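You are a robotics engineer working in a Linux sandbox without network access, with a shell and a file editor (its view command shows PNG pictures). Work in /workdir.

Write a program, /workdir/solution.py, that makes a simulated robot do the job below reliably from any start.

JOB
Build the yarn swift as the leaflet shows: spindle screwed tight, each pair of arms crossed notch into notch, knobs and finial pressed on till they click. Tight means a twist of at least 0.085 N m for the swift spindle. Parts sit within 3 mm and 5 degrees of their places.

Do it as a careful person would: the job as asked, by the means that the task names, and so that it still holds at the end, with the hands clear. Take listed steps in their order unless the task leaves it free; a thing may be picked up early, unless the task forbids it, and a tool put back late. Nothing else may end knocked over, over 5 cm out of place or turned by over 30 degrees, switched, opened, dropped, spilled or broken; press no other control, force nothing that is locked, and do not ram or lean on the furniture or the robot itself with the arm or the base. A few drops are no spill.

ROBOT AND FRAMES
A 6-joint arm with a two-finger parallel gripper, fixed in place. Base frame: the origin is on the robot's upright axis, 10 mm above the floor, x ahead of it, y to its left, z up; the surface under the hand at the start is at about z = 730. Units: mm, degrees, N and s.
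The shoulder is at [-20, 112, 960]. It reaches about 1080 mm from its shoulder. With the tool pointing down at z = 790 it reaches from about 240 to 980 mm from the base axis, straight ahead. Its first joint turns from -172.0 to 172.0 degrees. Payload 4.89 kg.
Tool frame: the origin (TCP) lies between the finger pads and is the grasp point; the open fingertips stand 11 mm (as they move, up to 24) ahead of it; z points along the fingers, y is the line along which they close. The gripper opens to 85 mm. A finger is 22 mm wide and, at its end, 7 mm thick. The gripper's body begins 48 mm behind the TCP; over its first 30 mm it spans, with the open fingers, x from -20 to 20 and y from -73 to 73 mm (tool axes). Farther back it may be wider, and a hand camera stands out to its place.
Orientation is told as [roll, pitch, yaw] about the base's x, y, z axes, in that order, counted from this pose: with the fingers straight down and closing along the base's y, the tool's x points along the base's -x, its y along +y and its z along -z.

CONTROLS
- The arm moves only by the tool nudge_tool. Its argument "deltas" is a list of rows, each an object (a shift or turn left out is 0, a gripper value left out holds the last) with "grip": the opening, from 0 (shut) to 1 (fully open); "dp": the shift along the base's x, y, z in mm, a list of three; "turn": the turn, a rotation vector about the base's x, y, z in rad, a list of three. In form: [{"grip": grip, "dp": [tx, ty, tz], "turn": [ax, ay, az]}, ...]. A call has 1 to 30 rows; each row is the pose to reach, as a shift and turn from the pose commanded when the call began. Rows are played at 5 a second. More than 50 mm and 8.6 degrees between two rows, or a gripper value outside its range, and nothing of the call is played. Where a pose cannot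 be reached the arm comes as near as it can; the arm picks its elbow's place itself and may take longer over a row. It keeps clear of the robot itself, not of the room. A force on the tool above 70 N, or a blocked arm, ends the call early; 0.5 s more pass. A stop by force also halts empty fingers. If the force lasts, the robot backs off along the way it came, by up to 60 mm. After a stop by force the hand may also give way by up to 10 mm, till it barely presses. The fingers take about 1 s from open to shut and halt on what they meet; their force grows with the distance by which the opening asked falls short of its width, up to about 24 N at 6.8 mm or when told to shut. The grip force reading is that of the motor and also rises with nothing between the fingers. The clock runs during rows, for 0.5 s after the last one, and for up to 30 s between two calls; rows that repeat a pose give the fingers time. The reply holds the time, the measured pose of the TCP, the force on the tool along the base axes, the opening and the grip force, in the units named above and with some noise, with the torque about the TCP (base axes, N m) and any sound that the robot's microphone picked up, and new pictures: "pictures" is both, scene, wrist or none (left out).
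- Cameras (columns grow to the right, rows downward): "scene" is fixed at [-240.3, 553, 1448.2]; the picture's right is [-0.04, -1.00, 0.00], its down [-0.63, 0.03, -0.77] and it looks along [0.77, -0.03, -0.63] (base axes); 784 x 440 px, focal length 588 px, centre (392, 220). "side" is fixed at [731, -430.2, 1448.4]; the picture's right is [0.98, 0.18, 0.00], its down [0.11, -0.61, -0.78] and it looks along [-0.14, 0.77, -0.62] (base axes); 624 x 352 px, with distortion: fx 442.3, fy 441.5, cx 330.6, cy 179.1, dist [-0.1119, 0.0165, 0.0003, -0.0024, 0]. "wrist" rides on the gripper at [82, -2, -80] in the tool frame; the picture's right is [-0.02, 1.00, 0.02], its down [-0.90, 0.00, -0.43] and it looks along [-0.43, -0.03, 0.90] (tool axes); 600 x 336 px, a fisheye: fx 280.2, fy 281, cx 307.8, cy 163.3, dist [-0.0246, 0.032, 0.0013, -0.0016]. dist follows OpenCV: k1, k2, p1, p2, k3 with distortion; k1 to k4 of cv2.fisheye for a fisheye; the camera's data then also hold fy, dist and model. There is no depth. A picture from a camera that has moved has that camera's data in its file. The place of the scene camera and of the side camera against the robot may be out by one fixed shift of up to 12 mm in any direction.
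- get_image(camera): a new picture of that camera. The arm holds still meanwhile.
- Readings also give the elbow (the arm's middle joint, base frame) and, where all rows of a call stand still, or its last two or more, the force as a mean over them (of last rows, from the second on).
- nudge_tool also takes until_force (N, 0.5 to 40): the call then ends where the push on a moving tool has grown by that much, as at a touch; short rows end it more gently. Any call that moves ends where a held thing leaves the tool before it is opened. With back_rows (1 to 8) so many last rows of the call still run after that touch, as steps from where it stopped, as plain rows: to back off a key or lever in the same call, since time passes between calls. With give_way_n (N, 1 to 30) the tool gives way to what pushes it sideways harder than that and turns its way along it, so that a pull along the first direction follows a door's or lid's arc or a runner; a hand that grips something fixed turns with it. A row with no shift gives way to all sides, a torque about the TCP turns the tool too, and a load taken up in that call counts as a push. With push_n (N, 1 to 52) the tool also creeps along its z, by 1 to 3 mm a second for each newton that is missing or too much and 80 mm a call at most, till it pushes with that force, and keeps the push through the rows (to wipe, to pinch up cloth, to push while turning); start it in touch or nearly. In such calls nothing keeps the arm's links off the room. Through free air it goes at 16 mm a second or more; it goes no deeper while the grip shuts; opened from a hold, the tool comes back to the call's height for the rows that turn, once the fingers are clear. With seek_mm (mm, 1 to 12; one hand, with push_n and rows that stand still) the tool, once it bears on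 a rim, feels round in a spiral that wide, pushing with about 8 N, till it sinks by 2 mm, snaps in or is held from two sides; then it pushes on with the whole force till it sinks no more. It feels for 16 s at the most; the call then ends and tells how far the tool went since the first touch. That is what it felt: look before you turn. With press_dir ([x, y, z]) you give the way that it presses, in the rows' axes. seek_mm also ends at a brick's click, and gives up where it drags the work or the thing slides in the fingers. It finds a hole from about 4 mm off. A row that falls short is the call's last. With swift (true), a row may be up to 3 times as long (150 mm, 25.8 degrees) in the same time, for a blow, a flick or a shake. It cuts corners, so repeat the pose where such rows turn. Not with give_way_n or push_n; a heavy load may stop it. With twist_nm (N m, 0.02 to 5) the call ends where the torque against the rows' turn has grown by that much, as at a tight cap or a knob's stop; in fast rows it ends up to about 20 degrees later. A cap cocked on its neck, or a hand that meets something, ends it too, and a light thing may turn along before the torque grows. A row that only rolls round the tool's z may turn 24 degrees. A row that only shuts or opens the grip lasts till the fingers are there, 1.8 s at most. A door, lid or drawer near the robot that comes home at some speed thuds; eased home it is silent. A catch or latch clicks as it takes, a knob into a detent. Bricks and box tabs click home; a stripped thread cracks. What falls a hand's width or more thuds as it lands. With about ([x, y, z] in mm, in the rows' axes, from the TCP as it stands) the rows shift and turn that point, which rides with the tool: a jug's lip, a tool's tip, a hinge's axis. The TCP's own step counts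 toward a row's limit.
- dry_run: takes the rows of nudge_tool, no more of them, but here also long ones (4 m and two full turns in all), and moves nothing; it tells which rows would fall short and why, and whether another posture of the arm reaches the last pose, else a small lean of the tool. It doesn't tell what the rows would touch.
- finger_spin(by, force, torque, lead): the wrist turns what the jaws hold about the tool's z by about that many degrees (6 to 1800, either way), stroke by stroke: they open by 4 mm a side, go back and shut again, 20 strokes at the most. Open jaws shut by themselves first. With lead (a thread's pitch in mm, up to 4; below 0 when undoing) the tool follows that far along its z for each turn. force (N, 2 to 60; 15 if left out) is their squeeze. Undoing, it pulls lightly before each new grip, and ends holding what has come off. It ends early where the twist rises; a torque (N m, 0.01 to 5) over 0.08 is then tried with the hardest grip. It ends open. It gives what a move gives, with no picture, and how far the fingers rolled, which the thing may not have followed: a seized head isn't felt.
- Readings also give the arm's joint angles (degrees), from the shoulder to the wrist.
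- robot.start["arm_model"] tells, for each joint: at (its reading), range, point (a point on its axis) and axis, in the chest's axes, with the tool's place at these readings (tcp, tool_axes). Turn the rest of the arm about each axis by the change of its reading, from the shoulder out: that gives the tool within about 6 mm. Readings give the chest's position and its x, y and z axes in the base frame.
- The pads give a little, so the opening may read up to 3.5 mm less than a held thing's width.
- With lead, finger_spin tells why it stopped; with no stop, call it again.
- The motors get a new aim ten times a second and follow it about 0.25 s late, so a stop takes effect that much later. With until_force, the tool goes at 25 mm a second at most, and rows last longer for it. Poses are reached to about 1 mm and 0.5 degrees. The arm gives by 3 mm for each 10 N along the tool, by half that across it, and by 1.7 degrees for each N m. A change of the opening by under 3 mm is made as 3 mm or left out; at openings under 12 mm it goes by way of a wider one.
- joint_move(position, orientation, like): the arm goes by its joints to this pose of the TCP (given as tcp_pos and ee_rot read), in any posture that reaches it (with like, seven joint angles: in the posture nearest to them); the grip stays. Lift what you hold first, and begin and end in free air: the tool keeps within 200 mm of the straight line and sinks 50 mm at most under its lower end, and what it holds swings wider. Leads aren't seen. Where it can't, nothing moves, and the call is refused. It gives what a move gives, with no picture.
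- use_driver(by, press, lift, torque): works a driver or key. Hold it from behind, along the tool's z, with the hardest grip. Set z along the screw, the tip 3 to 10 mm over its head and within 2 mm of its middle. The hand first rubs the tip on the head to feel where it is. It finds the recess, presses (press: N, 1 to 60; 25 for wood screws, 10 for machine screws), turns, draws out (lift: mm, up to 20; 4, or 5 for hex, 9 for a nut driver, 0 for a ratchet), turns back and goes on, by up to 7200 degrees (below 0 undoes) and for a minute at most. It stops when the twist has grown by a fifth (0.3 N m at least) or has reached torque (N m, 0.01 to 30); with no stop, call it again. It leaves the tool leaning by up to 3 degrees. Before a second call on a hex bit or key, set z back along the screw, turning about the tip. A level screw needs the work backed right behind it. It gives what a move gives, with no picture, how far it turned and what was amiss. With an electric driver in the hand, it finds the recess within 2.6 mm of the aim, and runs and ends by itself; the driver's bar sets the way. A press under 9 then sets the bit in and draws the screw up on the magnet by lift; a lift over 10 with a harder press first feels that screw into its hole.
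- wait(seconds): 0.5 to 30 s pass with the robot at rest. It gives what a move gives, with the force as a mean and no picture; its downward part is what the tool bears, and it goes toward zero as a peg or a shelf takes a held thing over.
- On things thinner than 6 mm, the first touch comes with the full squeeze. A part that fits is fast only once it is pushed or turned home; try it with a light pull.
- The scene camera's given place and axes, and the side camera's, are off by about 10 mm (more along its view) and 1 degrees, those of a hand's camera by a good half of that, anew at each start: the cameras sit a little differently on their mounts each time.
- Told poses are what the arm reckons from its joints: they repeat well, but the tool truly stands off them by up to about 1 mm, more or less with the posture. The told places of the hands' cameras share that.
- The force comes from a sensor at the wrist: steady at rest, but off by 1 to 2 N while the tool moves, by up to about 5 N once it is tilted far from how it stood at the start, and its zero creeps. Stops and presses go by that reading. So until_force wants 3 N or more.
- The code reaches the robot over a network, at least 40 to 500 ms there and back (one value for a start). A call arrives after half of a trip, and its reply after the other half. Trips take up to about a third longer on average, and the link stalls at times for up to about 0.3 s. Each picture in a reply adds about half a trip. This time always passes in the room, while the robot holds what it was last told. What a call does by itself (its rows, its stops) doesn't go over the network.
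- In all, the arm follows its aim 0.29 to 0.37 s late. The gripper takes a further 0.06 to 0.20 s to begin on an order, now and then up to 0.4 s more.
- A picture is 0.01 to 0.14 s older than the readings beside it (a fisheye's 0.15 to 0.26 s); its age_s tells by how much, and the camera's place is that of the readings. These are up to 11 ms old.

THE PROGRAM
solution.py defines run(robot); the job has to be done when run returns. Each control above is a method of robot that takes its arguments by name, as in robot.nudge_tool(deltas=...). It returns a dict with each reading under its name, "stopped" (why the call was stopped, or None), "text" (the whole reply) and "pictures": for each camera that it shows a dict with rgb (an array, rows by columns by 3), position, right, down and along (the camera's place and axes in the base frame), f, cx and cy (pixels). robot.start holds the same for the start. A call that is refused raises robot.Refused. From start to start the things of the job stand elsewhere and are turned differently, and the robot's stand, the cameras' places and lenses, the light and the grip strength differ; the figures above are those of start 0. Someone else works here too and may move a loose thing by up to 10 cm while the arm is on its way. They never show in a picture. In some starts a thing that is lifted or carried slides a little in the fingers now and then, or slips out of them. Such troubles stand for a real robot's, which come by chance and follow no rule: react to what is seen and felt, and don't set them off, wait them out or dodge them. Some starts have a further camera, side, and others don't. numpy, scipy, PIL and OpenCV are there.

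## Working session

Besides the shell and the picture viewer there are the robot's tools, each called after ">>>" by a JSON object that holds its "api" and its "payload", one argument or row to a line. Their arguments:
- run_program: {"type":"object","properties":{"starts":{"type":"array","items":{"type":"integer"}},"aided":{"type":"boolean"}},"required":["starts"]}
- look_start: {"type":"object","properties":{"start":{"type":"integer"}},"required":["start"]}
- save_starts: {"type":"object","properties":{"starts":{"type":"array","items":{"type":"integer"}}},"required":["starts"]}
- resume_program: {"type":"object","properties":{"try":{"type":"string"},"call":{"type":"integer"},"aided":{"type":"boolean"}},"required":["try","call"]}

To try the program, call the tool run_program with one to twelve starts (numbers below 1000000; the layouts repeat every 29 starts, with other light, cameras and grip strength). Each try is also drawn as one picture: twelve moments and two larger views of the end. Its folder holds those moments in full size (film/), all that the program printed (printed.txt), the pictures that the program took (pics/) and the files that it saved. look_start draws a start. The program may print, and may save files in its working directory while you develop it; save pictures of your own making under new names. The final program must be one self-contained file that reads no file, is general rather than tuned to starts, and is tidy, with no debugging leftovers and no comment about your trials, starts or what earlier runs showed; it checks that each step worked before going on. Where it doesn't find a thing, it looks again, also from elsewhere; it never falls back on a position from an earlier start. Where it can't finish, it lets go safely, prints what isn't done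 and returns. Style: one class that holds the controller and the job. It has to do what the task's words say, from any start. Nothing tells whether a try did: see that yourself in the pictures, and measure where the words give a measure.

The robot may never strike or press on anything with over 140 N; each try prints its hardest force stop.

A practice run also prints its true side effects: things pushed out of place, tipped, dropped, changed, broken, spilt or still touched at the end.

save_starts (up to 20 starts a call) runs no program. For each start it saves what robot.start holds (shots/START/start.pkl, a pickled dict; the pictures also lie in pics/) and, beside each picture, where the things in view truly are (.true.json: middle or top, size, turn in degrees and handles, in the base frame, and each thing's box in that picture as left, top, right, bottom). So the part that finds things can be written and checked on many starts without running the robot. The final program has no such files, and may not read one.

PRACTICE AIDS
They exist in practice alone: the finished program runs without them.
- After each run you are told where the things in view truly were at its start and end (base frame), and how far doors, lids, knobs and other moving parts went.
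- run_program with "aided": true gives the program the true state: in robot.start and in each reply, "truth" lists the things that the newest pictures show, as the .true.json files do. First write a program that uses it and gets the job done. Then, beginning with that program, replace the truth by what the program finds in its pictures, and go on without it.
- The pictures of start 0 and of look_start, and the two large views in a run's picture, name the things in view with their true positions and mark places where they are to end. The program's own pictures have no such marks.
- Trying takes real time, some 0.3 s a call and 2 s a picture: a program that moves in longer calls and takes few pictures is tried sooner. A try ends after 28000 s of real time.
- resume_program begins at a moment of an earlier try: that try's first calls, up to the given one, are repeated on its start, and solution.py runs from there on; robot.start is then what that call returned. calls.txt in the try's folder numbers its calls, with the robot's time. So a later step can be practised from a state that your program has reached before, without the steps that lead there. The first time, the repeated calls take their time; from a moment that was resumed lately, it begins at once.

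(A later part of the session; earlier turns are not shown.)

```bash
cd /workdir; cat src/a_head.py src/b_shapes.py
```

```text
"""Builds the yarn swift from the parts that lie on the table.

Lengths are in mm, forces in N, and angles in degrees unless they belong to a rotation vector.
"""
import itertools
import re
from functools import lru_cache, partial
from types import SimpleNamespace as Record

import cv2
import numpy as np
from scipy import fft, ndimage
from scipy.spatial.transform import Rotation

X, Y, UP = np.eye(3)
TOOL_DOWN = np.diag([-1.0, 1.0, -1.0])

# Round parts at scale 1, as (radius, height) from the underside round to the top.
PROFILES = {
    "foot": [(0, 0), (79.6, 0), (79.6, 21), (58, 32), (4, 33), (4, 45.5), (3, 46.7), (0, 46.7)],
    "spindle": [(0, 15), (4.2, 15), (4.2, 0), (18.6, 0), (18.6, 14), (15.6, 14), (15.6, 30),
                (6.9, 30), (6.9, 195.5), (4.2, 200.4), (0, 200.4)],
    "ring": [(7.6, 0), (24.9, 0), (24.9, 8), (7.6, 8)],
    "collar": [(7.6, 0), (16.9, 0), (16.9, 12), (7.6, 12)],
    "sleeve": [(7.7, 0), (13.4, 0), (13.4, 100), (7.7, 100)],
    "stave": [(0, 0), (2.5, 0), (4.4, 4), (4.4, 15), (7.4, 15), (7.4, 115), (4.4, 115),
              (4.4, 140), (2.2, 145.3), (0, 145.3)],
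    "knob": [(0, 14), (5, 14), (5, 0), (9.3, 0), (9.3, 16), (5, 21), (0, 21)],
    "finial": [(0, 14), (7, 14), (7, 0), (14, 0), (14, 21), (3, 38), (0, 38)],
}
ARM = Record(half=139.6, side=13.9, high=18.0, notch=15.0, bore=7.7, hole=5.0, reach=121.8)
RACK = Record(half=114.6, side=25.0, high=19.8)
LEAFLET = Record(half=211.0, side=150.0, high=1.0, lean=59.0)
BOXES = {"arm": ARM, "rack": RACK, "leaflet": LEAFLET}

# The ways a thing can rest on the table, as a turn from its upright pose; the usual ones first.
RESTS = {
    "foot": [(X, 0)],
    "rack": [(X, 0)],
    "arm": [(X, 0), (X, 180), (X, 90)],
    "spindle": [(Y, 93.8), (X, 0)],
    "sleeve": [(X, 0), (Y, 90)],
    "stave": [(Y, 90)],
    "ring": [(X, 0)],
    "collar": [(X, 0), (Y, 90)],
    "knob": [(X, 0), (Y, 90), (X, 180), (Y, 130.7)],
    "finial": [(Y, 90), (X, 0), (Y, 122.9)],
}
# Where parts stand along the rack, and how high: collar and finial are stacked on it as a prop.
RACKED = {"stave": ((-90, -30, 30, 90), 4.7), "collar": ((-90, 90), 19.8), "finial": ((-90, 90), 31.8)}
PROP_REACH = 131.0
COUNTS = {kind: 4 if kind in ("arm", "stave", "knob") else 1 for kind in RESTS}

# Round parts: the width that is held, the fingertips' height on it as it stands, and their heights as it lies.
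HOLDS = {"spindle": (13.8, 160, 50, 75, 100), "sleeve": (26.4, 81, 42, 70, 18), "stave": (14.8, 90, 62, 90, 30),
         "ring": (49.4, 1.2, 1.2), "collar": (34, 1.6, 1.6), "knob": (18.6, 2.2, 2.2), "finial": (28, 2, 2)}

# The leaflet's steps. A part's underside ends at the height "seat" over the table, after it has
# gone over or into something at the height "entry"; "quarter" counts the ends of the cross.
STEPS = [Record(kind=kind, seat=seat, entry=entry, quarter=quarter, label=label)
         for kind, seat, entry, quarters, label in (
             ("spindle", 35.2, 46.7, [0], "spindle screwed tight"),
             ("ring", 65.2, 235.6, [0], "bearing ring"),
             ("arm", 73.2, 235.6, [0, 1], "lower arm"),
             ("sleeve", 91.2, 235.6, [0], "sleeve"),
             ("stave", 76.2, 91.2, [0, 2, 1, 3], "stave"),
             ("arm", 191.2, 235.6, [0, 1], "upper arm"),
             ("knob", 209.9, 221.5, [0, 2, 1, 3], "knob"),
             ("collar", 209.2, 235.6, [0], "collar"),
             ("finial", 223.0, 235.6, [0], "finial pressed on"))
         for quarter in quarters]
THREAD = Record(length=8.0, lead=1.25, torque=0.125)
PRESS = Record(force=45.0, sink=8.5)

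# How far a fit may stray from its first guess: three shifts and three turns.
FLAT = (20, 20, 0.5, 0.2, 0.2, 20)
LOOSE = (20, 20, 8, 10, 10, 20)
SEATED = (1, 1, 0.5, 1, 1, 5)

# Brightness and two colour differences from red, green and blue.
OPPONENT = np.array([[1 / 3, 1.7, 0.7], [1 / 3, -1.7, 0.7], [1 / 3, 0, -1.4]], np.float32)
# A part's tint: the first of two colour channels exceeds the second by at least this factor.
TINTS = {"knob": (0, 1, 1.7), "collar": (2, 0, 1.0), "ring": (0, 2, 1.5), "finial": (0, 2, 1.5),
         "sleeve": (0, 2, 1.3), "stave": (0, 2, 1.3)}

# The arm: where its first joint stands, and the sizes of its links.
LINKS = Record(base=np.array([60.0, 0.0, 960.0]), upper=425.0, fore=392.0,
               aside=134.0, wrist=100.0, hand=242.0, radius=49.0)
FULL_OPENING = 85.0
PLAN_STEP = 2.0
TABLE_HEIGHT = 740.0
GIVE = 0.3
CRUISE = 120.0
CEILING = 1200.0
TRAVEL_MARGIN = 18.0
RELEASE = 12.0
PLAY = 5.0
SLIDE = 22.0
NOTHING = np.inf, None
Setback = RuntimeError


def unit(v):
    return v / np.maximum(np.linalg.norm(v, axis=-1, keepdims=True), 1e-9)


def cross(a, b):
    return np.array([a[1] * b[2] - a[2] * b[1], a[2] * b[0] - a[0] * b[2], a[0] * b[1] - a[1] * b[0]])


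def turn(axis, degrees):
    return cv2.Rodrigues(np.asarray(axis, float) * np.radians(degrees))[0]


def twist(vector):
    return cv2.Rodrigues(np.array(vector, float))[0]


def twist_of(matrix):
    return Rotation.from_matrix(matrix).as_rotvec()


def swing(a, b):
    """The smallest rotation that takes the direction a to the direction b."""
    axis = cross(a, b)
    return twist(unit(axis) * np.arctan2(np.linalg.norm(axis), a @ b))


def angle(a, b):
    return np.degrees(np.arctan2(np.linalg.norm(cross(a, b)), a @ b))


def heading(v):
    return np.degrees(np.arctan2(v[1], v[0]))


def wrap(degrees, period=360.0):
    return (degrees + period / 2) % period - period / 2


def apart(a, b):
    return np.linalg.norm((np.asarray(a)[..., :2] - np.asarray(b)[..., :2]), axis=-1)


def pose(p, R):
    return Record(p=np.array(p, float), R=R)


def compose(a, b):
    return pose(a.p + a.R @ b.p, a.R @ b.R)


def inverse(a):
    return pose(-a.R.T @ a.p, a.R.T)


def moved(thing, to):
    """A copy of a thing, or of a pose, at another pose."""
    return Record(**{**vars(thing), "p": to.p, "R": to.R})


def shifted(thing, step):
    return moved(thing, pose(thing.p + step, thing.R))


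def spun(thing, rotation, pivot):
    return moved(thing, pose(pivot + rotation @ (thing.p - pivot), rotation @ thing.R))


def world(thing, points):
    return thing.p + thing.scale * np.asarray(points) @ thing.R.T


def local(thing, points):
    return (points - thing.p) @ thing.R / thing.scale


def middle(thing):
    return world(thing, bounds(thing.kind).mean(0))


def extent(thing):
    """The radius of a ball round the thing."""
    return thing.scale * np.linalg.norm(np.ptp(bounds(thing.kind), axis=0)) / 2


def tip_of(thing):
    return world(thing, bounds(thing.kind)[1] * UP)


def holes(arm):
    return world(arm, [[way * ARM.reach, 0, ARM.high / 2] for way in (1, -1)])


def upright(thing):
    return abs(thing.R[2, 2]) > 0.9


def merit(thing):
    return thing.score


def best_of(fits):
    best = max(fits, key=merit, default=None)
    if best is None:
        raise Setback("the pictures show nothing of the shape that is looked for")
    return best


def certain(thing):
    faint = getattr(thing, "faint", thing.kind == "spindle")
    return thing.shown > 30 and thing.score > (0.33 if faint else 0.45)


def refuted(thing):
    return thing.shown > 40 and thing.score < (0.22 if thing.kind in ("spindle", "finial") else 0.33)


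def lowest(thing):
    return world(thing, creases(thing.kind)[0])[:, 2].min()


@lru_cache(None)
def bounds(kind):
    if kind in PROFILES:
        radius, high = np.max(PROFILES[kind], axis=0)
        return np.array([[-radius, -radius, 0], [radius, radius, high]], float)
    box = BOXES[kind]
    return np.array([[-box.half, -box.side, 0], [box.half, box.side, box.high]])


@lru_cache(None)
def section(kind):
    """Signed distance to a round part's profile, four cells to the mm, with 4 mm of border."""
    radius, _, high = bounds(kind)[1]
    solid = np.zeros((int(4 * high) + 33, int(4 * radius) + 17), np.uint8)
    cv2.fillPoly(solid, [np.round(4 * (np.array(PROFILES[kind]) + [0, 4])).astype(np.int32)], 1)
    return (ndimage.distance_transform_edt(1 - solid) - ndimage.distance_transform_edt(solid)) / 4


def box_gap(cloud, boxes):
    """How near a cloud, which is a row each of x, y and z, comes to some boxes; up to 30 mm."""
    boxes = np.float32(boxes).reshape(-1, 2, 3, 1)
    low, high = boxes[:, 0], boxes[:, 1]
    cloud = cloud.compress(((cloud > low.min(0) - 30) & (cloud < high.max(0) + 30)).all(0), 1)
    over = np.maximum(low - cloud, cloud - high)
    gaps = np.sqrt((np.maximum(over, 0) ** 2).sum(1)) + np.minimum(over.max(1), 0)
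    return float(gaps.min(initial=30))


def cloud_of(things):
    return np.float32(np.vstack([np.zeros((0, 3))] + [world(t, skin(t.kind)) for t in things])).T.copy()


def seen_from(frame, cloud):
    return np.float32(frame.R.T) @ (cloud - np.float32(frame.p)[:, None])


def gap_to(thing, cloud):
    return box_gap(seen_from(thing, cloud), thing.scale * bounds(thing.kind))


def inside(kind, points, depth):
    """Which points, given in the part's own frame, lie that deep in its material."""
    x, y, z = np.abs(points[..., 0]), points[..., 1], points[..., 2]
    if kind in PROFILES:
        field = section(kind)
        rows = np.clip(4 * z + 16.5, 0, field.shape[0] - 1).astype(int)
        cols = np.minimum(4 * np.hypot(x, y) + 0.5, field.shape[1] - 1).astype(int)
        return field[rows, cols] < -depth
    half, side, high = bounds(kind)[1] - depth
    solid = (x < half) & (np.abs(y) < side) & (z < high) & (z > depth)
    if kind == "arm":
        solid &= (x > ARM.notch + depth) | (z < ARM.high / 2 - depth)
        solid &= np.hypot(x, y) > ARM.bore + depth
        solid &= np.hypot(x - ARM.reach, y) > ARM.hole + depth
    return solid


@lru_cache(None)
def creases(kind):
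    """Points on a part's sharp edges, with the edge's direction and its two faces' normals."""
    found = []

    def circle(centre, radius, first, second):
        around = np.linspace(0, 2 * np.pi, int(12 + 1.2 * radius), endpoint=False)
        out = np.c_[np.cos(around), np.sin(around), 0 * around]
        found.append([centre + radius * out, np.cross(UP, out),
                      first[0] * out + first[1] * UP, second[0] * out + second[1] * UP])

    def line(a, b, first, second):
        count = 3 + int(np.linalg.norm(b - a) / 7)
        points = a + np.outer((np.arange(count) + 0.5) / count, b - a)
        found.append([points] + [np.tile(v, (count, 1)) for v in (unit(b - a), first, second)])

    def corners(polygon):
        polygon = np.array(polygon, float)
        ahead = np.roll(polygon, -1, axis=0)
        normals = unit(ahead - polygon)[:, ::-1] * [1, -1]
        return zip(polygon, ahead, np.roll(normals, 1, axis=0), normals)

    if kind in PROFILES:
        for (radius, high), _, before, after in corners(PROFILES[kind]):
            if radius > 0:
                circle(high * UP, radius, before, after)
        return np.concatenate(found, axis=1)
    half, side, high = bounds(kind)[1]
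    polygon = [(-half, high), (-half, 0), (half, 0), (half, high)]
    if kind == "arm":
        polygon += [(ARM.notch, high), (ARM.notch, high / 2),
                    (-ARM.notch, high / 2), (-ARM.notch, high)]
        for x, radius, top in ((0, ARM.bore, high / 2), (ARM.reach, ARM.hole, high),
                               (-ARM.reach, ARM.hole, high)):
            circle(x * X, radius, (-1, 0), (0, -1))
            circle(x * X + top * UP, radius, (-1, 0), (0, 1))
    for corner in corners(polygon):
        a, b, before, after = (v[0] * X + v[1] * UP for v in corner)
        line(a - side * Y, a + side * Y, before, after)
        for way in (Y, -Y):
            line(a + side * way, b + side * way, after, way)
    return np.concatenate(found, axis=1)


def contour(kind, eye):
    """Edges that face an eye in the part's frame: points, directions, and outward normals.

    The normal is zero where the part lies on both sides of the edge.
    """
    points, along, first, second = creases(kind)
    sight = unit(eye - points)
    a, b = (first * sight).sum(1), (second * sight).sum(1)
    rim = a * b < 0
    fold = (np.minimum(a, b) > 0.2) & ((first * second).sum(1) < 0.5)
    keep = rim | fold
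    found = [[points[keep], along[keep], (unit(first + second) * rim[:, None])[keep]]]
    profile = np.array(PROFILES.get(kind, []), float)
    for (r0, h0), (r1, h1) in zip(profile[:-1], profile[1:]):
        if h1 <= h0:
            continue
        cosine = (r0 + (r1 - r0) * (eye[2] - h0) / (h1 - h0)) / max(np.hypot(*eye[:2]), 1e-6)
        if abs(cosine) >= 1:
            continue
        count = 1 + int(min((h1 - h0) / 1.7, 8 + (h1 - h0) / 8))
        share = (np.arange(count) + 0.5) / count
        for way in (1, -1):
            around = np.arctan2(eye[1], eye[0]) + way * np.arccos(cosine)
            out = np.array([np.cos(around), np.sin(around), 0])
            run = (r1 - r0) * out + (h1 - h0) * UP
            found.append([r0 * out + h0 * UP + np.outer(share, run), np.tile(unit(run), (count, 1)),
                          np.tile(unit((h1 - h0) * out - (r1 - r0) * UP), (count, 1))])
    return np.concatenate(found, axis=1)


def screened(kind, points, eye):
    """Which points the part hides from the eye, all in the part's frame."""
    low, high = bounds(kind)
    ray = eye - points + 1e-9
    a, b = (low - points) / ray, (high - points) / ray
    enter = np.maximum(np.minimum(a, b).max(1), 0)
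    leave = np.minimum(np.maximum(a, b).min(1), 1)
    hit = enter < leave
    if hit.any():
        steps = enter[hit, None] + (leave - enter)[hit, None] * np.linspace(0.02, 0.98, 25) ** 1.5
        marched = points[hit, None] + steps[..., None] * ray[hit, None]
        hit[hit] = inside(kind, marched, 0.45).any(1)
    return hit


@lru_cache(None)
def skin(kind):
    """Points spread over a part's surface."""
    if kind in BOXES:
        low, high = bounds(kind)
        step = {"arm": 7, "rack": 10, "leaflet": 14}[kind]
        axes = [np.linspace(a, b, int((b - a) / step) + 2) for a, b in zip(low, high)]
        points = np.stack(np.meshgrid(*axes), -1).reshape(-1, 3)
        outer = (np.abs(points) == high).any(1)
        return points[outer]
    rings = []
    profile = np.array(PROFILES[kind], float)
    step = 9 if kind == "foot" else 5
    for a, b in zip(profile[:-1], profile[1:]):
        for radius, high in np.linspace(a, b, int(np.linalg.norm(b - a) / 9) + 2):
            around = np.linspace(0, 2 * np.pi, int(2 * np.pi * radius / step) + 3, endpoint=False)
            rings.append(np.c_[radius * np.cos(around), radius * np.sin(around), high + 0 * around])
    return np.unique(np.concatenate(rings).round(2), axis=0)
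```

```bash
cd /workdir; cat src/c_kin.py src/d_motion.py
```

```text
def bearing(p):
    return heading(p - LINKS.base)


def polar(degrees, radius, z):
    """A point by its bearing and distance from the arm's first joint."""
    return np.append((LINKS.base + turn(UP, degrees) @ X * radius)[:2], z)


def tool_axes(yaw, pitch=0.0, roll=0.0):
    """The tool's axes; the camera trails the yaw, and a pitch over 0 swings it upward."""
    return turn(UP, yaw) @ turn(X, roll) @ turn(Y, pitch) @ TOOL_DOWN


def lean(tool):
    return angle(tool.R[:, 2], -UP)


def posture(tool):
    """The arm's elbow-up posture for a tool pose; its slack is 0 at a limit and 1 well off them."""
    z = tool.R[:, 2]
    centre = tool.p - LINKS.hand * z
    radius = apart(centre, LINKS.base)
    pan = bearing(centre) - np.degrees(np.arcsin(min(LINKS.aside / radius, 1)))
    ahead, aside, _ = turn(UP, pan).T
    link = unit(cross(z, aside))
    knee = centre - LINKS.wrist * link
    wrist = knee - LINKS.aside * aside
    out, up = (wrist - LINKS.base) @ ahead, wrist[2] - LINKS.base[2]
    upper, fore = LINKS.upper, LINKS.fore
    cosine = (out ** 2 + up ** 2 - upper ** 2 - fore ** 2) / (2 * upper * fore)
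    bend = np.arccos(np.clip(cosine, -1, 1))
    lift = np.arctan2(out, up) - np.arctan2(fore * np.sin(bend), upper + fore * cosine)
    elbow = LINKS.base + upper * (np.sin(lift) * ahead + np.cos(lift) * UP)
    roll = np.degrees(np.arctan2(link @ tool.R[:, 1], cross(link, z) @ tool.R[:, 1]))
    slack = min((radius - 270) / 60, (out - 150) / 60, (0.9 - abs(z @ aside)) / 0.15,
                (0.985 - cosine) / 0.11, (cosine + 0.8) / 0.1,
                (168 - abs(roll)) / 30, (165 - abs(pan)) / 10,
                (np.degrees(lift) - np.interp(pan, [20, 42, 70, 110], [-30, -16, -14, 1])) / 4,
                (apart(tool.p, LINKS.base) - min(tool.p[2] - 540, 320)) / 40, 1)
    limbs = [(centre, knee - 25 * link), (knee, wrist - 25 * aside), (wrist, elbow)]
    return Record(pan=pan, roll=roll, slack=slack, limbs=limbs)


def strain(tool):
    """A cost for how awkward a tool pose is; infinite if the arm can't take it."""
    tilt = lean(tool)
    if tilt > 62:
        return np.inf
    arm = posture(tool)
    return 0.7 * (tilt / 45) ** 2 + 1 - arm.slack + abs(arm.roll) / 500 if arm.slack > 0 else np.inf


def station(tool):
    """A tool pose as bearing, radius, height, yaw and two leans, which blend into smooth paths."""
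    arm, toward = posture(tool), bearing(tool.p)
    tilt = swing(-UP, tool.R[:, 2])
    yaw = heading((tilt.T @ tool.R @ TOOL_DOWN)[:, 0])
    yaw = arm.pan - arm.roll + wrap(yaw - arm.pan + arm.roll)
    leans = turn(UP, -toward) @ twist_of(tilt)
    return np.array([toward, apart(tool.p, LINKS.base), tool.p[2], yaw, *leans[:2]])


def span(a, b):
    """The way between two stations, in mm and in degrees."""
    change = b - a
    way = np.linalg.norm([np.radians(change[0]) * max(a[1], b[1]), change[1], change[2]])
    sweep = abs(change[0]) * max(np.linalg.norm(a[4:]), np.linalg.norm(b[4:]))
    return way, abs(change[3]) + sweep + np.degrees(np.linalg.norm(change[4:]))


def curve(a, b, step, degrees):
    """Tool poses from one station to another."""
    way, rotation = span(a, b)
    for at in np.linspace(a, b, int(max(way / step, rotation / degrees)) + 2)[1:]:
        tilt = twist(turn(UP, at[0]) @ [at[4], at[5], 0])
        yield pose(polar(*at[:3]), tilt @ tool_axes(at[3]))


def shortened(stations, clear):
    if len(stations) < 3:
        return stations
    ahead = next((k for k in range(len(stations) - 1, 1, -1) if clear(stations[0], stations[k])), 1)
    return stations[:1] + shortened(stations[ahead:], clear)


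def wander(start, goal, clear):
    """Stations from a start to a goal, found by random steps from both of them; or None."""
    random = np.random.default_rng()
    trees = [[start]], [[goal]]
    for side in [0, 1] * 1500:
        own, other = trees[side], trees[1 - side]
        path = own[random.integers(len(own))]
        path = path + [path[-1] + random.normal([0, -25, 30, 0, 0, 0], [4, 50, 40, 15, 0.08, 0.08])]
        if path[-1][2] < CEILING and clear(*path[-2:]):
            own.append(path)
            nearest = min(other, key=lambda stations: span(stations[-1], path[-1])[0])
            if clear(path[-1], nearest[-1]):
                return shortened(nearest + path[::-1] if side else path + nearest[::-1], clear)
    return None


def straight(a, b, step):
    """Poses along the line from one pose to another."""
    rotation = twist_of(b.R @ a.R.T)
    count = int(max(np.linalg.norm(b.p - a.p) / step, np.degrees(np.linalg.norm(rotation)) / 4)) + 1
    shares = np.arange(1, count + 1) / count
    return [pose(a.p + share * (b.p - a.p), twist(share * rotation) @ a.R) for share in shares]


def fingertip(opening):
    """How far the fingertips stand ahead of the TCP."""
    return np.interp(opening, [0, 20, 40, 50, 60, 73, 85], [24.1, 24.1, 22.5, 21.1, 19.0, 15.6, 11.0])


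@lru_cache(200)
def hand_boxes(opening):
    """Boxes in the tool's frame that cover the hand's half at y > 0; the finger comes first."""
    y, z = opening / 2, fingertip(opening)
    return np.array([
        [(-11, y, z - 38), (11, y + 7.5, z)],
        [(-9, y, z - 42), (9, y + 14, z - 8)],
        [(-15, y, z - 60), (15, y + 28, z - 36)],
        [(-19, min(y, 12), z - 80), (19, min(y + 48, 75), z - 50)],
        [(-20, -1, -100), (20, min(62 + y / 2.5, 75), -47)],
        [(-53, -1, -125), (70, 28, -82)],
        [(60, -1, -118), (106, 22, -68)],
        [(-42, -1, -300), (42, 40, -98)],
    ], float)


@lru_cache(200)
def hand_corners(opening):
    corners = np.array([list(itertools.product(*box.T)) for box in hand_boxes(opening)])
    return np.stack([corners, corners * [1, -1, 1]], 1)


def hand_gap(tool, opening, cloud):
    cloud = seen_from(tool, cloud)
    cloud[1] = np.abs(cloud[1])
    return box_gap(cloud, hand_boxes(opening))


def twins(thing):
    """The poses in which a thing looks the same as in its own."""
    if thing.kind in BOXES:
        return [thing, moved(thing, pose(thing.p, thing.R @ turn(UP, 180)))]
    level = thing.R @ turn(UP, heading(thing.R[2]))
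    found = [moved(thing, pose(thing.p, level @ turn(UP, spin))) for spin in range(0, 360, 12)]
    if thing.kind == "sleeve":
        found += [spun(twin, turn(twin.R[:, 1], 180), middle(twin)) for twin in found]
    return found


def grasps(thing):
    """The ways to hold a thing: a cost, and the tool's pose in the thing's frame with the width.

    A bite is a cost, the tool's slant, and how far the fingertips reach past the thing's axis.
    """
    size = thing.scale * np.ptp(bounds(thing.kind), axis=0)
    frame = pose(np.zeros(3), np.eye(3))
    bites = [(slant / 40, slant, 11 + min(slant, 30) / 8) for slant in (0, 12, 24, 34, 39, 45)]
    if thing.kind in BOXES:
        axes = max((turn(X, roll) for roll in (0, 90, 180, 270)), key=lambda q: thing.R[2] @ q[:, 2])
        _, width, high = np.abs(size @ axes)
        frame = pose((size[2] * UP - high * axes[:, 2]) / 2, axes)
        holds = [(far / 80 + shallow, way * far, low) for far in (34, 50, 68, 85) for way in (1, -1)
                 for shallow, low in enumerate((2, high - 7.5))]
    else:
        width, standing, *lying = thing.scale * np.array(HOLDS[thing.kind])
        holds = [(0, 0, standing)]
        bites += [(2.5, slant, 7) for slant in (34, 39, 45)]
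        if thing.R[2, 2] < 0.9:
            holds = [(0.7 * rank, 0, low) for rank, low in enumerate(lying)]
            bites = [(((12 - depth) / 7) ** 2, slant, depth)
                     for slant in (38, 46, 54, 72, 90, 110, 135) for depth in (12, 9, 6, 4)]
        elif thing.kind == "spindle":
            bites = bites[:1]
        elif thing.kind == "ring":
            bites[1:] = [(slant / 40, slant, 22 * np.cos(np.radians(slant))) for slant in (18, 30, 39, 45, 50)]
    tips = np.array([[-11, 0, fingertip(width)], [11, 0, fingertip(width)]])
    for (cost, along, low), (further, slant, depth), way in itertools.product(holds, bites, (1, -1)):
        axes = tool_axes(0, -way * slant)
        corners = tips @ axes.T
        place = [along + way * (depth - (way * corners[:, 0]).max()), 0, low - corners[:, 2].min()]
        grasp = compose(frame, pose(place, axes))
        grasp.width = width
        if slant or way > 0:
            yield cost + further, grasp


def centred(held):
    """A thing in the tool's frame as the closing pads leave it: square to them and midway."""
    pad = np.array([0, 0, 12.0])
    axis = held.R[:, 0 if held.kind == "arm" else 2]
    pivot = middle(held) + axis * (axis @ (pad - middle(held)))
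    held = spun(held, swing(axis, unit(axis * [1, 0, 1])), pivot)
    if held.kind == "arm":
        face = held.R[:, np.abs(held.R[1]).argmax()]
        held = spun(held, swing(face, np.sign(face[1]) * Y), pivot)
    return shifted(held, -pivot * Y)


def cheapest(options, judge):
    """The cheapest of (cost, option) pairs; judge gives an option's further cost and its outcome."""
    best = np.inf, None
    for cost, option in sorted(options, key=lambda pair: pair[0]):
        if cost >= best[0] - 0.05:
            break
        further, outcome = judge(option)
        if cost + further < best[0]:
            best = cost + further, outcome
    return best


def fingertips_at(point):
    """The cost and the pose that bring the fingertips down on a point; their edge, if the tool leans."""
    poses = [pose(point - axes @ [10 * bool(pitch), 0, fingertip(0)], axes)
             for pitch in (0, -12, -28) for axes in [tool_axes(bearing(point), pitch)]]
    return cheapest([(lean(tool) / 5, tool) for tool in poses], lambda tool: (strain(shifted(tool, 35 * UP)), tool))


def project(view, points):
    """Pixels of points in a fisheye picture."""
    q = (points - view.p) @ view.R
    off = np.hypot(q[..., 0], q[..., 1]) + 1e-9
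    theta = np.arctan2(off, q[..., 2])
    square = np.minimum(theta, 1.3) ** 2
    k, lens = view.lens["dist"], view.lens
    stretch = theta * (1 + square * (k[0] + square * (k[1] + square * (k[2] + square * k[3])))) / off
    return np.stack([lens["cx"] + lens["f"] * stretch * q[..., 0],
                     lens["cy"] + lens["fy"] * stretch * q[..., 1]], -1)


def sample(image, pixels):
    flat = pixels.ndim == 2
    values = cv2.remap(image, np.float32(pixels[None] if flat else pixels), None, cv2.INTER_LINEAR)
    return values[0] if flat else values


class YarnSwift:
    """Drives the robot, keeps track of the things on the table, and builds the swift."""

    def __init__(self, robot):
        self.robot = robot
        self.names = itertools.count()
        self.things = []
        self.held = None
        self.sounds = []
        self.fast = set()
        self.rack_home = None
        self.view = None
        self.mount = pose(np.zeros(3), np.eye(3))
        self.calibrated = False
        self.scale, self.table, self.top = 1.0, TABLE_HEIGHT, None
        self.cross_yaw = self.roomy_yaw = 0.0
        self.lash = 5.5
        self.setbacks = 0
        scene = robot.start["pictures"]["scene"]
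        eye, sight = np.array(scene["position"]), np.array(scene["along"])
        self.facing = bearing(eye + sight * (self.table - eye[2]) / sight[2])
        self.read(robot.start)
        self.aim = self.tool

    # Moving: "aim" is the pose that was commanded, "tool" the one that was measured.

    def read(self, reply):
        axes = Rotation.from_euler("xyz", reply["ee_rot"], degrees=True).as_matrix() @ TOOL_DOWN
        self.tool = pose(reply["tcp_pos"], axes)
        self.opening = float(reply["width"])
        self.force = np.array(reply.get("mean force", reply["contact_force"]), float)
        self.sounds += re.findall("snap|pop", str(reply.get("heard")))
        return reply["stopped"]

    def play(self, poses, opening=None, touch=None):
        """Runs through poses, one to a row. True if that ended at a touch of the given force."""
        for first in range(0, len(poses), 30):
            part = poses[first:first + 30]
            rows = [{"dp": (to.p - self.aim.p).tolist(), "turn": twist_of(to.R @ self.aim.R.T).tolist()}
                    for to in part]
            if opening is not None:
                rows[0]["grip"] = float(min(opening / FULL_OPENING, 1))
            guard = {"until_force": touch} if touch else {}
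            stopped = self.read(self.robot.nudge_tool(deltas=rows, **guard))
            if stopped and touch and "as was asked" in stopped:
                way = unit(part[-1].p - self.aim.p)
                reached = self.tool.p - GIVE * self.force
                last = min([self.aim] + part, key=lambda to: np.linalg.norm(to.p - reached))
                self.aim = shifted(last, way * (way @ (reached - last.p)))
                return True
            if stopped:
                self.read(self.robot.wait(seconds=0.5))
                self.aim = self.tool
                raise Setback(stopped)
            self.aim = part[-1]
        return False

    def glide(self, to, step=12, touch=None):
        return self.play(straight(self.aim, to, step) + [to], touch=touch)

    def rise(self, height, step=12):
        self.glide(shifted(self.aim, height * UP), step)

    def grip(self, opening):
        self.play([self.aim], opening)

    def settle(self, to):
        """In free air, takes out what the tool stands off the pose that it was sent to."""
        for _ in range(4):
            shift, rotation = self.tool.p - self.aim.p, twist_of(self.tool.R @ self.aim.R.T)
            if np.linalg.norm(shift) < 1.2 and np.linalg.norm(rotation) < 0.016:
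                self.aim = pose(self.aim.p + shift / 4, twist(rotation / 4) @ self.aim.R)
                return
            self.read(self.robot.wait(seconds=0.5))
            self.aim = self.tool
            if np.linalg.norm(to.p - self.tool.p) > 15:
                break
            self.glide(to, 5)
        raise Setback("the arm fell short of its aim")

    def travel(self, to, opening=None):
        """Goes to a pose through free air."""
        stations = self.route(to, self.opening if opening is None else opening)
        poses = []
        for a, b in zip(stations, stations[1:]):
            poses += curve(a, b, 30, 7)
            poses += poses[-1:] * 2
        self.play(poses, opening)
        self.settle(to)
        self.check_hold()

    def in_hand(self, tool=None):
        """The held thing in the base frame; self.held has its pose in the tool's frame."""
        return moved(self.held, compose(tool or self.tool, self.held))

    def tool_for(self, place):
        return compose(place, inverse(self.held))

    def check_hold(self):
        if self.held and self.opening < self.held.width / 2:
            raise Setback(f"the {self.held.kind} has left the fingers")
```

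```bash
cd /workdir; cat src/e_vision.py src/f_find.py
```

```text
    # Seeing: outlines of the known shapes are laid over the hand camera's pictures.

    def snap(self):
        self.view = self.view_of(self.robot.get_image(camera="wrist")["pictures"]["wrist"])
        return self.view

    def view_of(self, picture):
        axes = np.c_[picture["right"], picture["down"], picture["along"]]
        view = Record(lens=picture, tool=self.tool, opening=self.opening,
                      held=[self.in_hand()] if self.held else [],
                      told=pose(picture["position"], Rotation.from_matrix(axes).as_matrix()),
                      image=picture["rgb"].astype(np.float32) @ OPPONENT)
        self.mount_camera(view)
        return view

    def mount_camera(self, view):
        """Gives a view the camera's corrected pose and the mask of pixels free of the hand."""
        camera = compose(view.told, self.mount)
        view.p, view.R = camera.p, camera.R
        rows, cols = view.image.shape[:2]
        free = np.zeros((rows, cols), np.uint8)
        cv2.circle(free, (cols // 2, rows // 2), int(0.46 * cols), 1, -1)
        for corners in hand_corners(view.opening)[:5].reshape(-1, 8, 3):
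            pixels = project(view, view.tool.p + corners @ view.tool.R.T)
            cv2.fillConvexPoly(free, cv2.convexHull(np.int32(pixels.round())), 0)
        border = np.ones((7, 7) if self.calibrated else (31, 31), np.uint8)
        view.free = np.float32(cv2.erode(free, border))
        view.free[[0, 1, 2, -3, -2, -1]] = 0

    @staticmethod
    def nearest_views(thing, views, count=4, share=0.3):
        points = world(thing, creases(thing.kind)[0][::5])
        showing = [v for v in views if sample(v.free, project(v, points)).mean() > share]
        return sorted(showing, key=lambda v: np.linalg.norm(v.p - middle(thing)))[:count]

    @staticmethod
    def outline(thing, view, others):
        """The points of a thing's contour that a view can show, in the thing's frame."""
        eye = local(thing, view.p)
        points, along, outward = contour(thing.kind, eye)
        places = world(thing, points)
        shown = ~screened(thing.kind, points, eye)
        whole = shown.sum()
        shown &= sample(view.free, project(view, places)) > 0.99
        sight = middle(thing) - view.p
        for other in others:
            offset = middle(other) - view.p
            miss = offset - sight * np.clip(offset @ sight / (sight @ sight), 0, 1)
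            if shown.any() and np.linalg.norm(miss) < extent(other) + extent(thing):
                shown[shown] = ~screened(other.kind, local(other, places[shown]), local(other, view.p))
        return Record(points=points[shown], along=along[shown], outward=outward[shown],
                      share=shown.sum() / max(whole, 1))

    @staticmethod
    def edges(thing, view, outline, reach):
        """For each outline point, the offset in pixels to the picture's edge and its strength."""
        places = world(thing, outline.points)
        pixels = project(view, places)
        slopes = np.stack([project(view, places + 0.1 * e) - pixels for e in np.eye(3)], 1) * 10
        tangent = unit(np.einsum("ni,nij->nj", outline.along @ thing.R.T, slopes))
        normal = tangent[:, ::-1] * [1, -1]
        steps = np.arange(-reach - 1.5, reach + 1.6, 0.5)
        across = pixels[:, None] + steps[:, None] * normal[:, None]
        left, right = (sample(view.image, across + way * tangent[:, None]) for way in (-0.75, 0.75))
        line = (left + right) / 2
        light = line[:, 2:-2, 0].mean(1, keepdims=True) + 30
        rise = np.linalg.norm(line[:, 4:] + line[:, 3:-1] - line[:, 1:-3] - line[:, :-4], axis=2) / 2 / light
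        skew = np.linalg.norm(left - right, axis=2)[:, 2:-2] / light
        steps = steps[2:-2]
        clean = np.maximum(rise - 0.7 * skew, 0)
        clean[:, 1:-1] *= (rise[:, 1:-1] >= rise[:, 2:]) & (rise[:, 1:-1] > rise[:, :-2])
        clean[:, [0, -1]] = 0
        best = np.clip((np.sqrt(clean) * np.exp(-0.5 * (steps / reach) ** 2)).argmax(1), 1, len(steps) - 2)
        each = np.arange(len(best))
        before, peak, after = (rise[each, best + k] for k in (-1, 0, 1))
        fine = np.clip((before - after) / np.minimum(before - 2 * peak + after, -1e-9), -1, 1)
        return Record(places=places, offset=steps[best] + fine / 4,
                      strength=np.clip((clean[each, best] - 0.015) / 0.05, 0, 1),
                      slope=np.einsum("nij,nj->ni", slopes, normal))

    def others(self, thing, more=()):
        return [t for t in (*self.things, *more) if t.name != thing.name]

    def outlines(self, thing, views):
        pairs = [(view, self.outline(thing, view, self.others(thing, view.held))) for view in views]
        return [(view, outline) for view, outline in pairs if len(outline.points) >= 6]

    def fit(self, guess, views, reaches, give=FLAT, frame=np.eye(3)):
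        """A copy of a thing, moved till its outline lies on the pictures' edges."""
        thing = guess
        stray = np.zeros(6)
        basis = np.kron(np.eye(2), frame)
        stiffness = basis @ np.diag(np.r_[give[:3], np.radians(give[3:])] ** -2.0) @ basis.T
        for count, reach in enumerate(reaches):
            if count % 3 == 0:
                outlines = self.outlines(thing, views)
            normal, pull, pivot = stiffness.copy(), -stiffness @ stray, middle(thing)
            for view, outline in outlines:
                found = self.edges(thing, view, outline, reach)
                slope = np.c_[found.slope, np.cross(found.places - pivot, found.slope)]
                weight = 0.2 * found.strength / (1 + (found.offset / (0.3 * reach)) ** 2)
                normal += slope.T @ (slope * weight[:, None])
                pull += slope.T @ (weight * found.offset)
            step = np.linalg.solve(normal, pull)
            stray += step
            thing = spun(thing, twist(step[3:]), pivot)
            thing.p += step[:3]
        return self.rate(thing, views)

    def rate(self, thing, views):
        """A copy of a thing with its score, the share of its outline that lies on edges."""
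        proof = [np.zeros(4)]
        for view, outline in self.outlines(thing, views):
            found = self.edges(thing, view, outline, 2)
            slack = np.maximum(0.9, 0.6 * np.linalg.norm(found.slope, axis=1))
            proof.append(found.strength * np.exp(-(found.offset / slack) ** 2))
        proof = np.concatenate(proof)
        thing = moved(thing, thing)
        thing.score, thing.shown = proof.mean(), len(proof) - 4
        return thing

    def colour(self, thing, views):
        """A thing's red, green and blue, taken just within its outline."""
        values = [np.zeros((1, 3))]
        for view, outline in self.outlines(thing, views):
            within = (outline.points - 3.5 * outline.outward)[outline.outward.any(1)]
            if len(within):
                values.append(sample(view.lens["rgb"], project(view, world(thing, within))))
        return np.median(np.concatenate(values), axis=0) + 1.0

    def calibrate(self, things, views, reaches):
        """Fits the camera's mount, the table's height and the parts' scale with the things' poses."""
        size = 8 + 6 * len(things)
        for reach in reaches:
            gives = [np.r_[4, 4, 4, np.radians([0.6] * 3), 0.1, 20]]
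            for thing in things:
                give = LOOSE if thing.kind in ("spindle", "finial") else (20, 20, 0.02, 0.01, 0.01, 20)
                gives.append(np.r_[give[:3], np.radians(give[3:])])
            normal, pull = np.diag(np.concatenate(gives) ** -2.0), np.zeros(size)
            pull[:6] = -normal[:6, :6] @ np.r_[self.mount.p, twist_of(self.mount.R)]
            anchors = [np.append(middle(thing)[:2], self.table) for thing in things]
            for k, (thing, anchor) in enumerate(zip(things, anchors)):
                index = np.r_[0:8, 8 + 6 * k:14 + 6 * k]
                near = [v for v in views if np.linalg.norm(v.p - anchor) < 470]
                for view, outline in self.outlines(thing, near):
                    found = self.edges(thing, view, outline, reach)
                    g, lever = found.slope, found.places - anchor
                    slope = np.c_[-g @ view.R, -np.cross(found.places - view.p, g) @ view.R,
                                  (lever * g).sum(1), g[:, 2], g, np.cross(lever, g)]
                    weight = 0.2 * found.strength / (1 + (found.offset / (0.3 * reach)) ** 2)
                    normal[np.ix_(index, index)] += slope.T @ (slope * weight[:, None])
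                    pull[index] += slope.T @ (weight * found.offset)
            step = np.linalg.solve(normal, pull)
            self.mount = compose(self.mount, pose(step[:3], twist(step[3:6])))
            self.scale *= 1 + step[6]
            self.table += step[7]
            for thing, anchor, own in zip(things, anchors, step[8:].reshape(-1, 6)):
                thing.p = anchor + (1 + step[6]) * twist(own[3:]) @ (thing.p - anchor) + own[:3] + step[7] * UP
                thing.R, thing.scale = twist(own[3:]) @ thing.R, self.scale
            for view in views:
                self.mount_camera(view)

    # Finding: the pictures are drawn as a plan of the table and searched for each shape.

    def resting(self, kind, rest, yaw, place):
        """A thing that rests on the table with its middle over a place."""
        thing = Record(kind=kind, name=next(self.names), step=None, p=np.zeros(3),
                       R=turn(UP, yaw) @ turn(*rest), scale=1.0 if kind == "leaflet" else self.scale)
        thing.p = np.append(place[:2] - middle(thing)[:2], self.table - lowest(thing))
        return thing

    @staticmethod
    def plan_of(views, centre, radius):
        ticks = np.arange(-radius, radius, PLAN_STEP)
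        return Record(views=views, xs=centre[0] + ticks, ys=centre[1] + ticks, levels={})

    def level(self, plan, height):
        """The plan at a height over the table: its colours, and its edges as doubled angles."""
        height = 6 * round(height / 6)
        if height not in plan.levels:
            shape = len(plan.xs), len(plan.ys)
            edges, colours = np.zeros(shape, np.complex64), np.zeros(shape + (3,), np.float32)
            total = np.full(shape, 1e-3, np.float32)
            for view in plan.views:
                rows = np.flatnonzero(np.abs(plan.xs - view.p[0]) < 440)
                cols = np.flatnonzero(np.abs(plan.ys - view.p[1]) < 440)
                if min(len(rows), len(cols)) < 3:
                    continue
                window = slice(rows[0], rows[-1] + 1), slice(cols[0], cols[-1] + 1)
                points = np.stack(np.broadcast_arrays(plan.xs[rows, None], plan.ys[cols], self.table + height), -1)
                pixels = project(view, points)
                seamless = cv2.morphologyEx(view.lens["rgb"], cv2.MORPH_CLOSE, np.ones((3, 3), np.uint8))
                seen = sample(cv2.GaussianBlur(np.float32(seamless), (0, 0), 0.6) @ OPPONENT, pixels)
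                rise = cv2.Sobel(seen, -1, 0, 1) + 1j * cv2.Sobel(seen, -1, 1, 0)
                doubled = (rise * rise).sum(2) / (4 * (seen[..., 0] + 30)) ** 2
                steep = (view.p[2] - self.table - height) / np.linalg.norm(points - view.p, axis=-1)
                weight = (sample(view.free, pixels) > 0.99) * np.float32(np.maximum(steep, 0)) ** 10
                edges[window] += weight * doubled / (np.abs(doubled) + 0.08 ** 2)
                colours[window] += weight[..., None] * seen
                total[window] += weight
            plan.levels[height] = Record(edges=edges / total, colours=colours / total[..., None])
        return plan.levels[height]

    def unclaimed(self, plan, lift=0):
        """The cells of a plan that lie on the table; with no lift, those that no known thing covers."""
        free = np.zeros((len(plan.xs), len(plan.ys)), np.uint8)

        def fill(points, value):
            cells = (points[:, 1::-1] - [plan.ys[0], plan.xs[0]]) / PLAN_STEP
            cv2.fillConvexPoly(free, cv2.convexHull(np.int32(cells.round())), value)

        fill(self.top, 1)
        for thing in self.things:
            points = world(thing, skin(thing.kind))
            if thing.kind == "leaflet":
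                fill(np.r_[points, points + 500 * thing.R[:, 1]], 0)
            elif lowest(thing) < self.table + 25 and not lift:
                fill(points, 0)
        return cv2.erode(free, np.ones((3, 3), np.uint8))

    @staticmethod
    def matches(plan, field, points, values, yaws, order, count):
        """The best (match, yaw, place) of a pattern of points in a plan's field.

        The pattern's values turn along with it, by the given multiple of its yaw.
        """
        shape = [fft.next_fast_len(n + int(np.abs(points).max() / PLAN_STEP)) for n in field.shape]
        spectrum = fft.fft2(np.complex64(field), shape)
        best, best_yaw = np.full(field.shape, -np.inf), np.zeros(field.shape)
        for yaw in yaws:
            cells = np.round(-points @ turn(UP, yaw)[:2, :2].T / PLAN_STEP).astype(int)
            pattern = np.zeros(shape, np.complex64)
            np.add.at(pattern, tuple(cells.T), np.conj(values * np.exp(1j * order * np.radians(yaw))))
            match = fft.ifft2(spectrum * fft.fft2(pattern)).real[:field.shape[0], :field.shape[1]]
            best_yaw[match > best] = yaw
            best = np.maximum(best, match)
        peaks = np.argwhere(best == ndimage.maximum_filter(best, 9))
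        peaks = peaks[np.argsort(-best[tuple(peaks.T)])[:count]]
        return [(best[i, j] / len(points), best_yaw[i, j], np.array([plan.xs[i], plan.ys[j]])) for i, j in peaks]

    def guesses(self, plan, kind, rest, count, lift=0):
        """Likely places on the table of a thing that rests in the given way, or as much higher as the lift."""
        model = self.resting(kind, rest, 0, np.zeros(2))
        eye = local(model, np.array([0.1, 0.1, 2500]))
        points, along, _ = contour(kind, eye)
        shown = ~screened(kind, points, eye)
        points, along = world(model, points[shown]), along[shown] @ model.R.T
        height = np.median(points[:, 2])
        level = np.abs(points[:, 2] - height) < 12
        points, along = points[level], along[level]
        field = self.level(plan, height + lift - self.table).edges * self.unclaimed(plan, lift)
        span = 180 if kind in ("arm", "rack", "sleeve") else 360
        yaws = [0] if kind in PROFILES and upright(model) else np.arange(0, span, min(20, 380 / extent(model)))
        field = ndimage.gaussian_filter(field, 1.0 if extent(model) > 60 else 0.4)
        values = (along[:, 1] - 1j * along[:, 0]) ** 2
        found = self.matches(plan, field, points[:, :2], values, yaws, 2, count)
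        return [self.resting(kind, rest, yaw, place) for match, yaw, place in found if match > 0.08]

    def find_top(self, plan):
        """The corners of the table top, which is the widest field of one hue."""
        colours = self.level(plan, 0).colours
        hues = colours[..., 1:] / (colours[..., :1] + 1)
        quarter = len(hues) // 4
        usual = np.median(hues[quarter:-quarter, quarter:-quarter], axis=(0, 1))
        alike = np.linalg.norm(hues - usual, axis=-1) < 0.3 * np.linalg.norm(usual)
        fields, _ = ndimage.label(ndimage.binary_opening(alike, iterations=8))
        cells = np.argwhere(fields == 1 + np.bincount(fields.ravel())[1:].argmax())
        return cv2.convexHull(np.int32(cells))[:, 0] * PLAN_STEP + [plan.xs[0], plan.ys[0]]

    def find_leaflet(self, plan, facing):
        """The leaflet stands where a long straight edge parts the table from a paler field."""
        colours = self.level(plan, 0).colours
        warmth = colours[..., 2] / (colours[..., 0] + 1)
        seen = (colours[..., 0] > 5) & ndimage.binary_erosion(self.unclaimed(plan), iterations=10)
        pale = np.clip(np.median(warmth[seen]) - warmth, 0, 0.4) * seen
        along = np.arange(-LEAFLET.half - 60, LEAFLET.half + 60, 4)
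        points = np.array([(x, y) for x in (-20, -8, 8, 20) for y in along])
        within = (points[:, 0] > 0) & (np.abs(points[:, 1]) < LEAFLET.half)
        found = []
        yaws = facing + np.arange(-50, 50, 1.5)
        for _, yaw, place in self.matches(plan, pale, points, within - within.mean(), yaws, 0, 4):
            place = place + turn(UP, yaw)[:2, 0] * LEAFLET.side * np.cos(np.radians(LEAFLET.lean))
            guess = self.resting("leaflet", (X, LEAFLET.lean), yaw - 90, place)
            views = self.nearest_views(guess, plan.views, 5, 0.15)
            guess = self.fit(guess, views, (8, 6, 4))
            slid = [self.rate(shifted(guess, way * guess.R[:, 0]), views)
                    for way in range(-360, 360, 3)]
            found.append(self.fit(best_of(slid), views, (4, 3, 2)))
        rough = best_of(found)
        views = self.nearest_views(rough, plan.views, 8, 0.15)
        found = []
        for growth, way in itertools.product(np.arange(-0.12, 0.14, 0.025), (-1, 0, 1)):
            guess = shifted(rough, growth * rough.R @ [way * LEAFLET.half, LEAFLET.side, 0])
            guess.scale += growth
            found.append(self.fit(guess, views, (6, 4, 3, 2)))
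        if refuted(best_of(found)) and self.setbacks < 2:
            raise Setback("the leaflet was not found")
        return best_of(found)

    def find_foot(self, plan):
        """Finds the foot, which tells the parts' scale and the table's height."""
        found = []
        for self.scale in (0.92, 0.97, 1.02, 1.07):
            found += [self.fit(guess, self.nearest_views(guess, plan.views), (8, 6, 4, 3, 2), (20, 20, 20, 0.1, 0.1, 1))
                      for guess in self.guesses(plan, "foot", (X, 0), 2)]
        foot = best_of(found)
        self.scale, self.table = foot.scale, foot.p[2]
        return foot

    def examine(self, guess, views):
        """The best fit of a loose thing, tried also the other way round."""
        centre = middle(guess)
        starts = [guess]
        if guess.kind == "arm":
            starts.append(spun(guess, turn(guess.R[:, 0], 180), centre))
        elif guess.kind == "stave" and not upright(guess):
            starts.append(spun(guess, turn(UP, 180), centre))
        elif guess.kind in ("knob", "finial") and not upright(guess):
            starts += [moved(guess, self.resting(guess.kind, rest, heading(guess.R[:, 2]) + yaw, centre))
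                       for rest in RESTS[guess.kind] if rest[0] is Y for yaw in (-25, 25, 180)]
        elif guess.kind == "spindle" and not upright(guess):
            side = unit(np.cross(UP, guess.R[:, 2]))
            starts += [shifted(guess, way * side) for way in (-7, -4, -2, 2, 4, 7)]
        best = best_of(self.fit(start, views, (6, 5, 4, 3, 2, 2)) for start in starts)
        if best.score > 0.2 and extent(best) > 50 and best.kind not in ("foot", "rack"):
            propped = self.fit(best, views, (5, 4, 3, 2, 2, 2), LOOSE)
            if propped.score > best.score + 0.06 and lowest(propped) > self.table - 2:
                return propped
        return best

    def scrutinise(self, guess, views):
        """The best fit of a small thing with a faint outline, tried in all the ways that it can rest."""
        best = self.rate(guess, views)
        for step in (9, 5):
            spots = [middle(best) + [x, y, 0] for x, y in itertools.product((-step, 0, step), repeat=2)]
            starts = [self.resting(guess.kind, rest, yaw, spot) for spot in spots for rest in RESTS[guess.kind]
                      for yaw in (range(0, 360, 30) if rest[0] is Y else [0])]
            best = best_of(self.fit(start, views, (5, 4, 3, 2, 2)) for start in [best] + starts)
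        best.faint = True
        return best

    def dropped(self, thing):
        """A thing let down from above till it meets the table or something that lies there."""
        thing, lifts = shifted(thing, (self.table - lowest(thing)) * UP), np.arange(46.0)
        points = world(thing, skin(thing.kind)) + lifts[:, None, None] * UP
        blocked = np.zeros(len(lifts), bool)
        for other in self.things:
            if not other.step and apart(middle(other), middle(thing)) < extent(other) + extent(thing):
                blocked |= inside(other.kind, local(other, points), 0).any(1)
        return shifted(thing, lifts[blocked].max(initial=0) * UP)

    def perched(self, plan, kind):
        """Fits of a thing that has come to rest on other things, where two views show it plainly."""
        for rest, lift in itertools.product(RESTS[kind], (15, 33)):
            for guess in self.guesses(plan, kind, rest, 8, lift):
                if not 4 < lowest(self.dropped(guess)) - self.table < 44:
                    continue
                views = self.nearest_views(guess, plan.views)
                side = np.cross(UP, guess.R[:, 0 if kind == "arm" else 2])
                tilts = range(-20, 21, 4) if extent(guess) > 45 and np.linalg.norm(side) > 0.5 else [0]
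                starts = [self.dropped(spun(guess, twist(side * np.radians(tilt)), middle(guess))) for tilt in tilts]
                best = self.examine(best_of(self.fit(start, views, (6, 4, 3, 2)) for start in starts), views)
                if sum(outline.share > 0.6 and self.rate(best, [view]).score > 0.48
                       for view, outline in self.outlines(best, views)) > 1:
                    yield best

    def plausible(self, thing, views):
        """Whether a fit has its part's tint and takes no other thing's room."""
        first, second, factor = TINTS.get(thing.kind, (0, 0, 0))
        colour = self.colour(thing, views)
        points = world(thing, skin(thing.kind))
        return thing.shown > 30 and colour[first] > factor * colour[second] and not any(
            inside(other.kind, local(other, points), -0.5).mean() > 0.3 for other in self.others(thing))

    def attested(self, thing, views):
        """Whether a fit is good, and two views each bear it out."""
        alone = [self.rate(thing, [view]) for view in views]
        return certain(thing) and sum(one.shown > 15 and one.score > 0.28 for one in alone) > 1

    def all_of(self, kind):
        return [thing for thing in self.things if thing.kind == kind]

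    def built(self, kind=None):
        return [thing for thing in self.things if thing.step and kind in (None, thing.kind)]

    def loose(self, kind):
        return [thing for thing in self.all_of(kind) if not thing.step]

    def missing(self, kind):
        return COUNTS[kind] - len(self.all_of(kind)) - bool(self.held and self.held.kind == kind)

    def note(self, thing):
        self.things = self.others(thing) + [thing]

    def search(self, plan, kinds=tuple(RESTS), thorough=False):
        """Adds the missing things that a plan shows, and returns the doubtful finds."""
        doubtful = []
        for kind in filter(self.missing, kinds):
            guesses = self.racked(kind) if kind in RACKED else []
            for rest in RESTS[kind]:
                guesses += self.guesses(plan, kind, rest, self.missing(kind) + min(10, 2 * len(plan.views)))
            found = [self.examine(guess, self.nearest_views(guess, plan.views)) for guess in guesses]
            if thorough and kind not in ("foot", "rack"):
                found += self.perched(plan, kind)
            for thing in sorted(found, key=merit, reverse=True):
                views = self.nearest_views(thing, plan.views)
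                if not (self.missing(kind) and thing.score > 0.22 and self.plausible(thing, views)):
                    continue
                if self.attested(thing, views):
                    self.note(thing)
                elif all(other.kind != kind or apart(middle(other), middle(thing)) > 25 for other in doubtful):
                    doubtful.append(thing)
        return doubtful

    def racked(self, kind):
        """Parts as they would stand in or on the rack."""
        spots, height = RACKED[kind]
        return [shifted(self.resting(kind, (X, 0), 0, world(rack, spot * X)), height * self.scale * UP)
                for rack in self.all_of("rack") for spot in spots]
```

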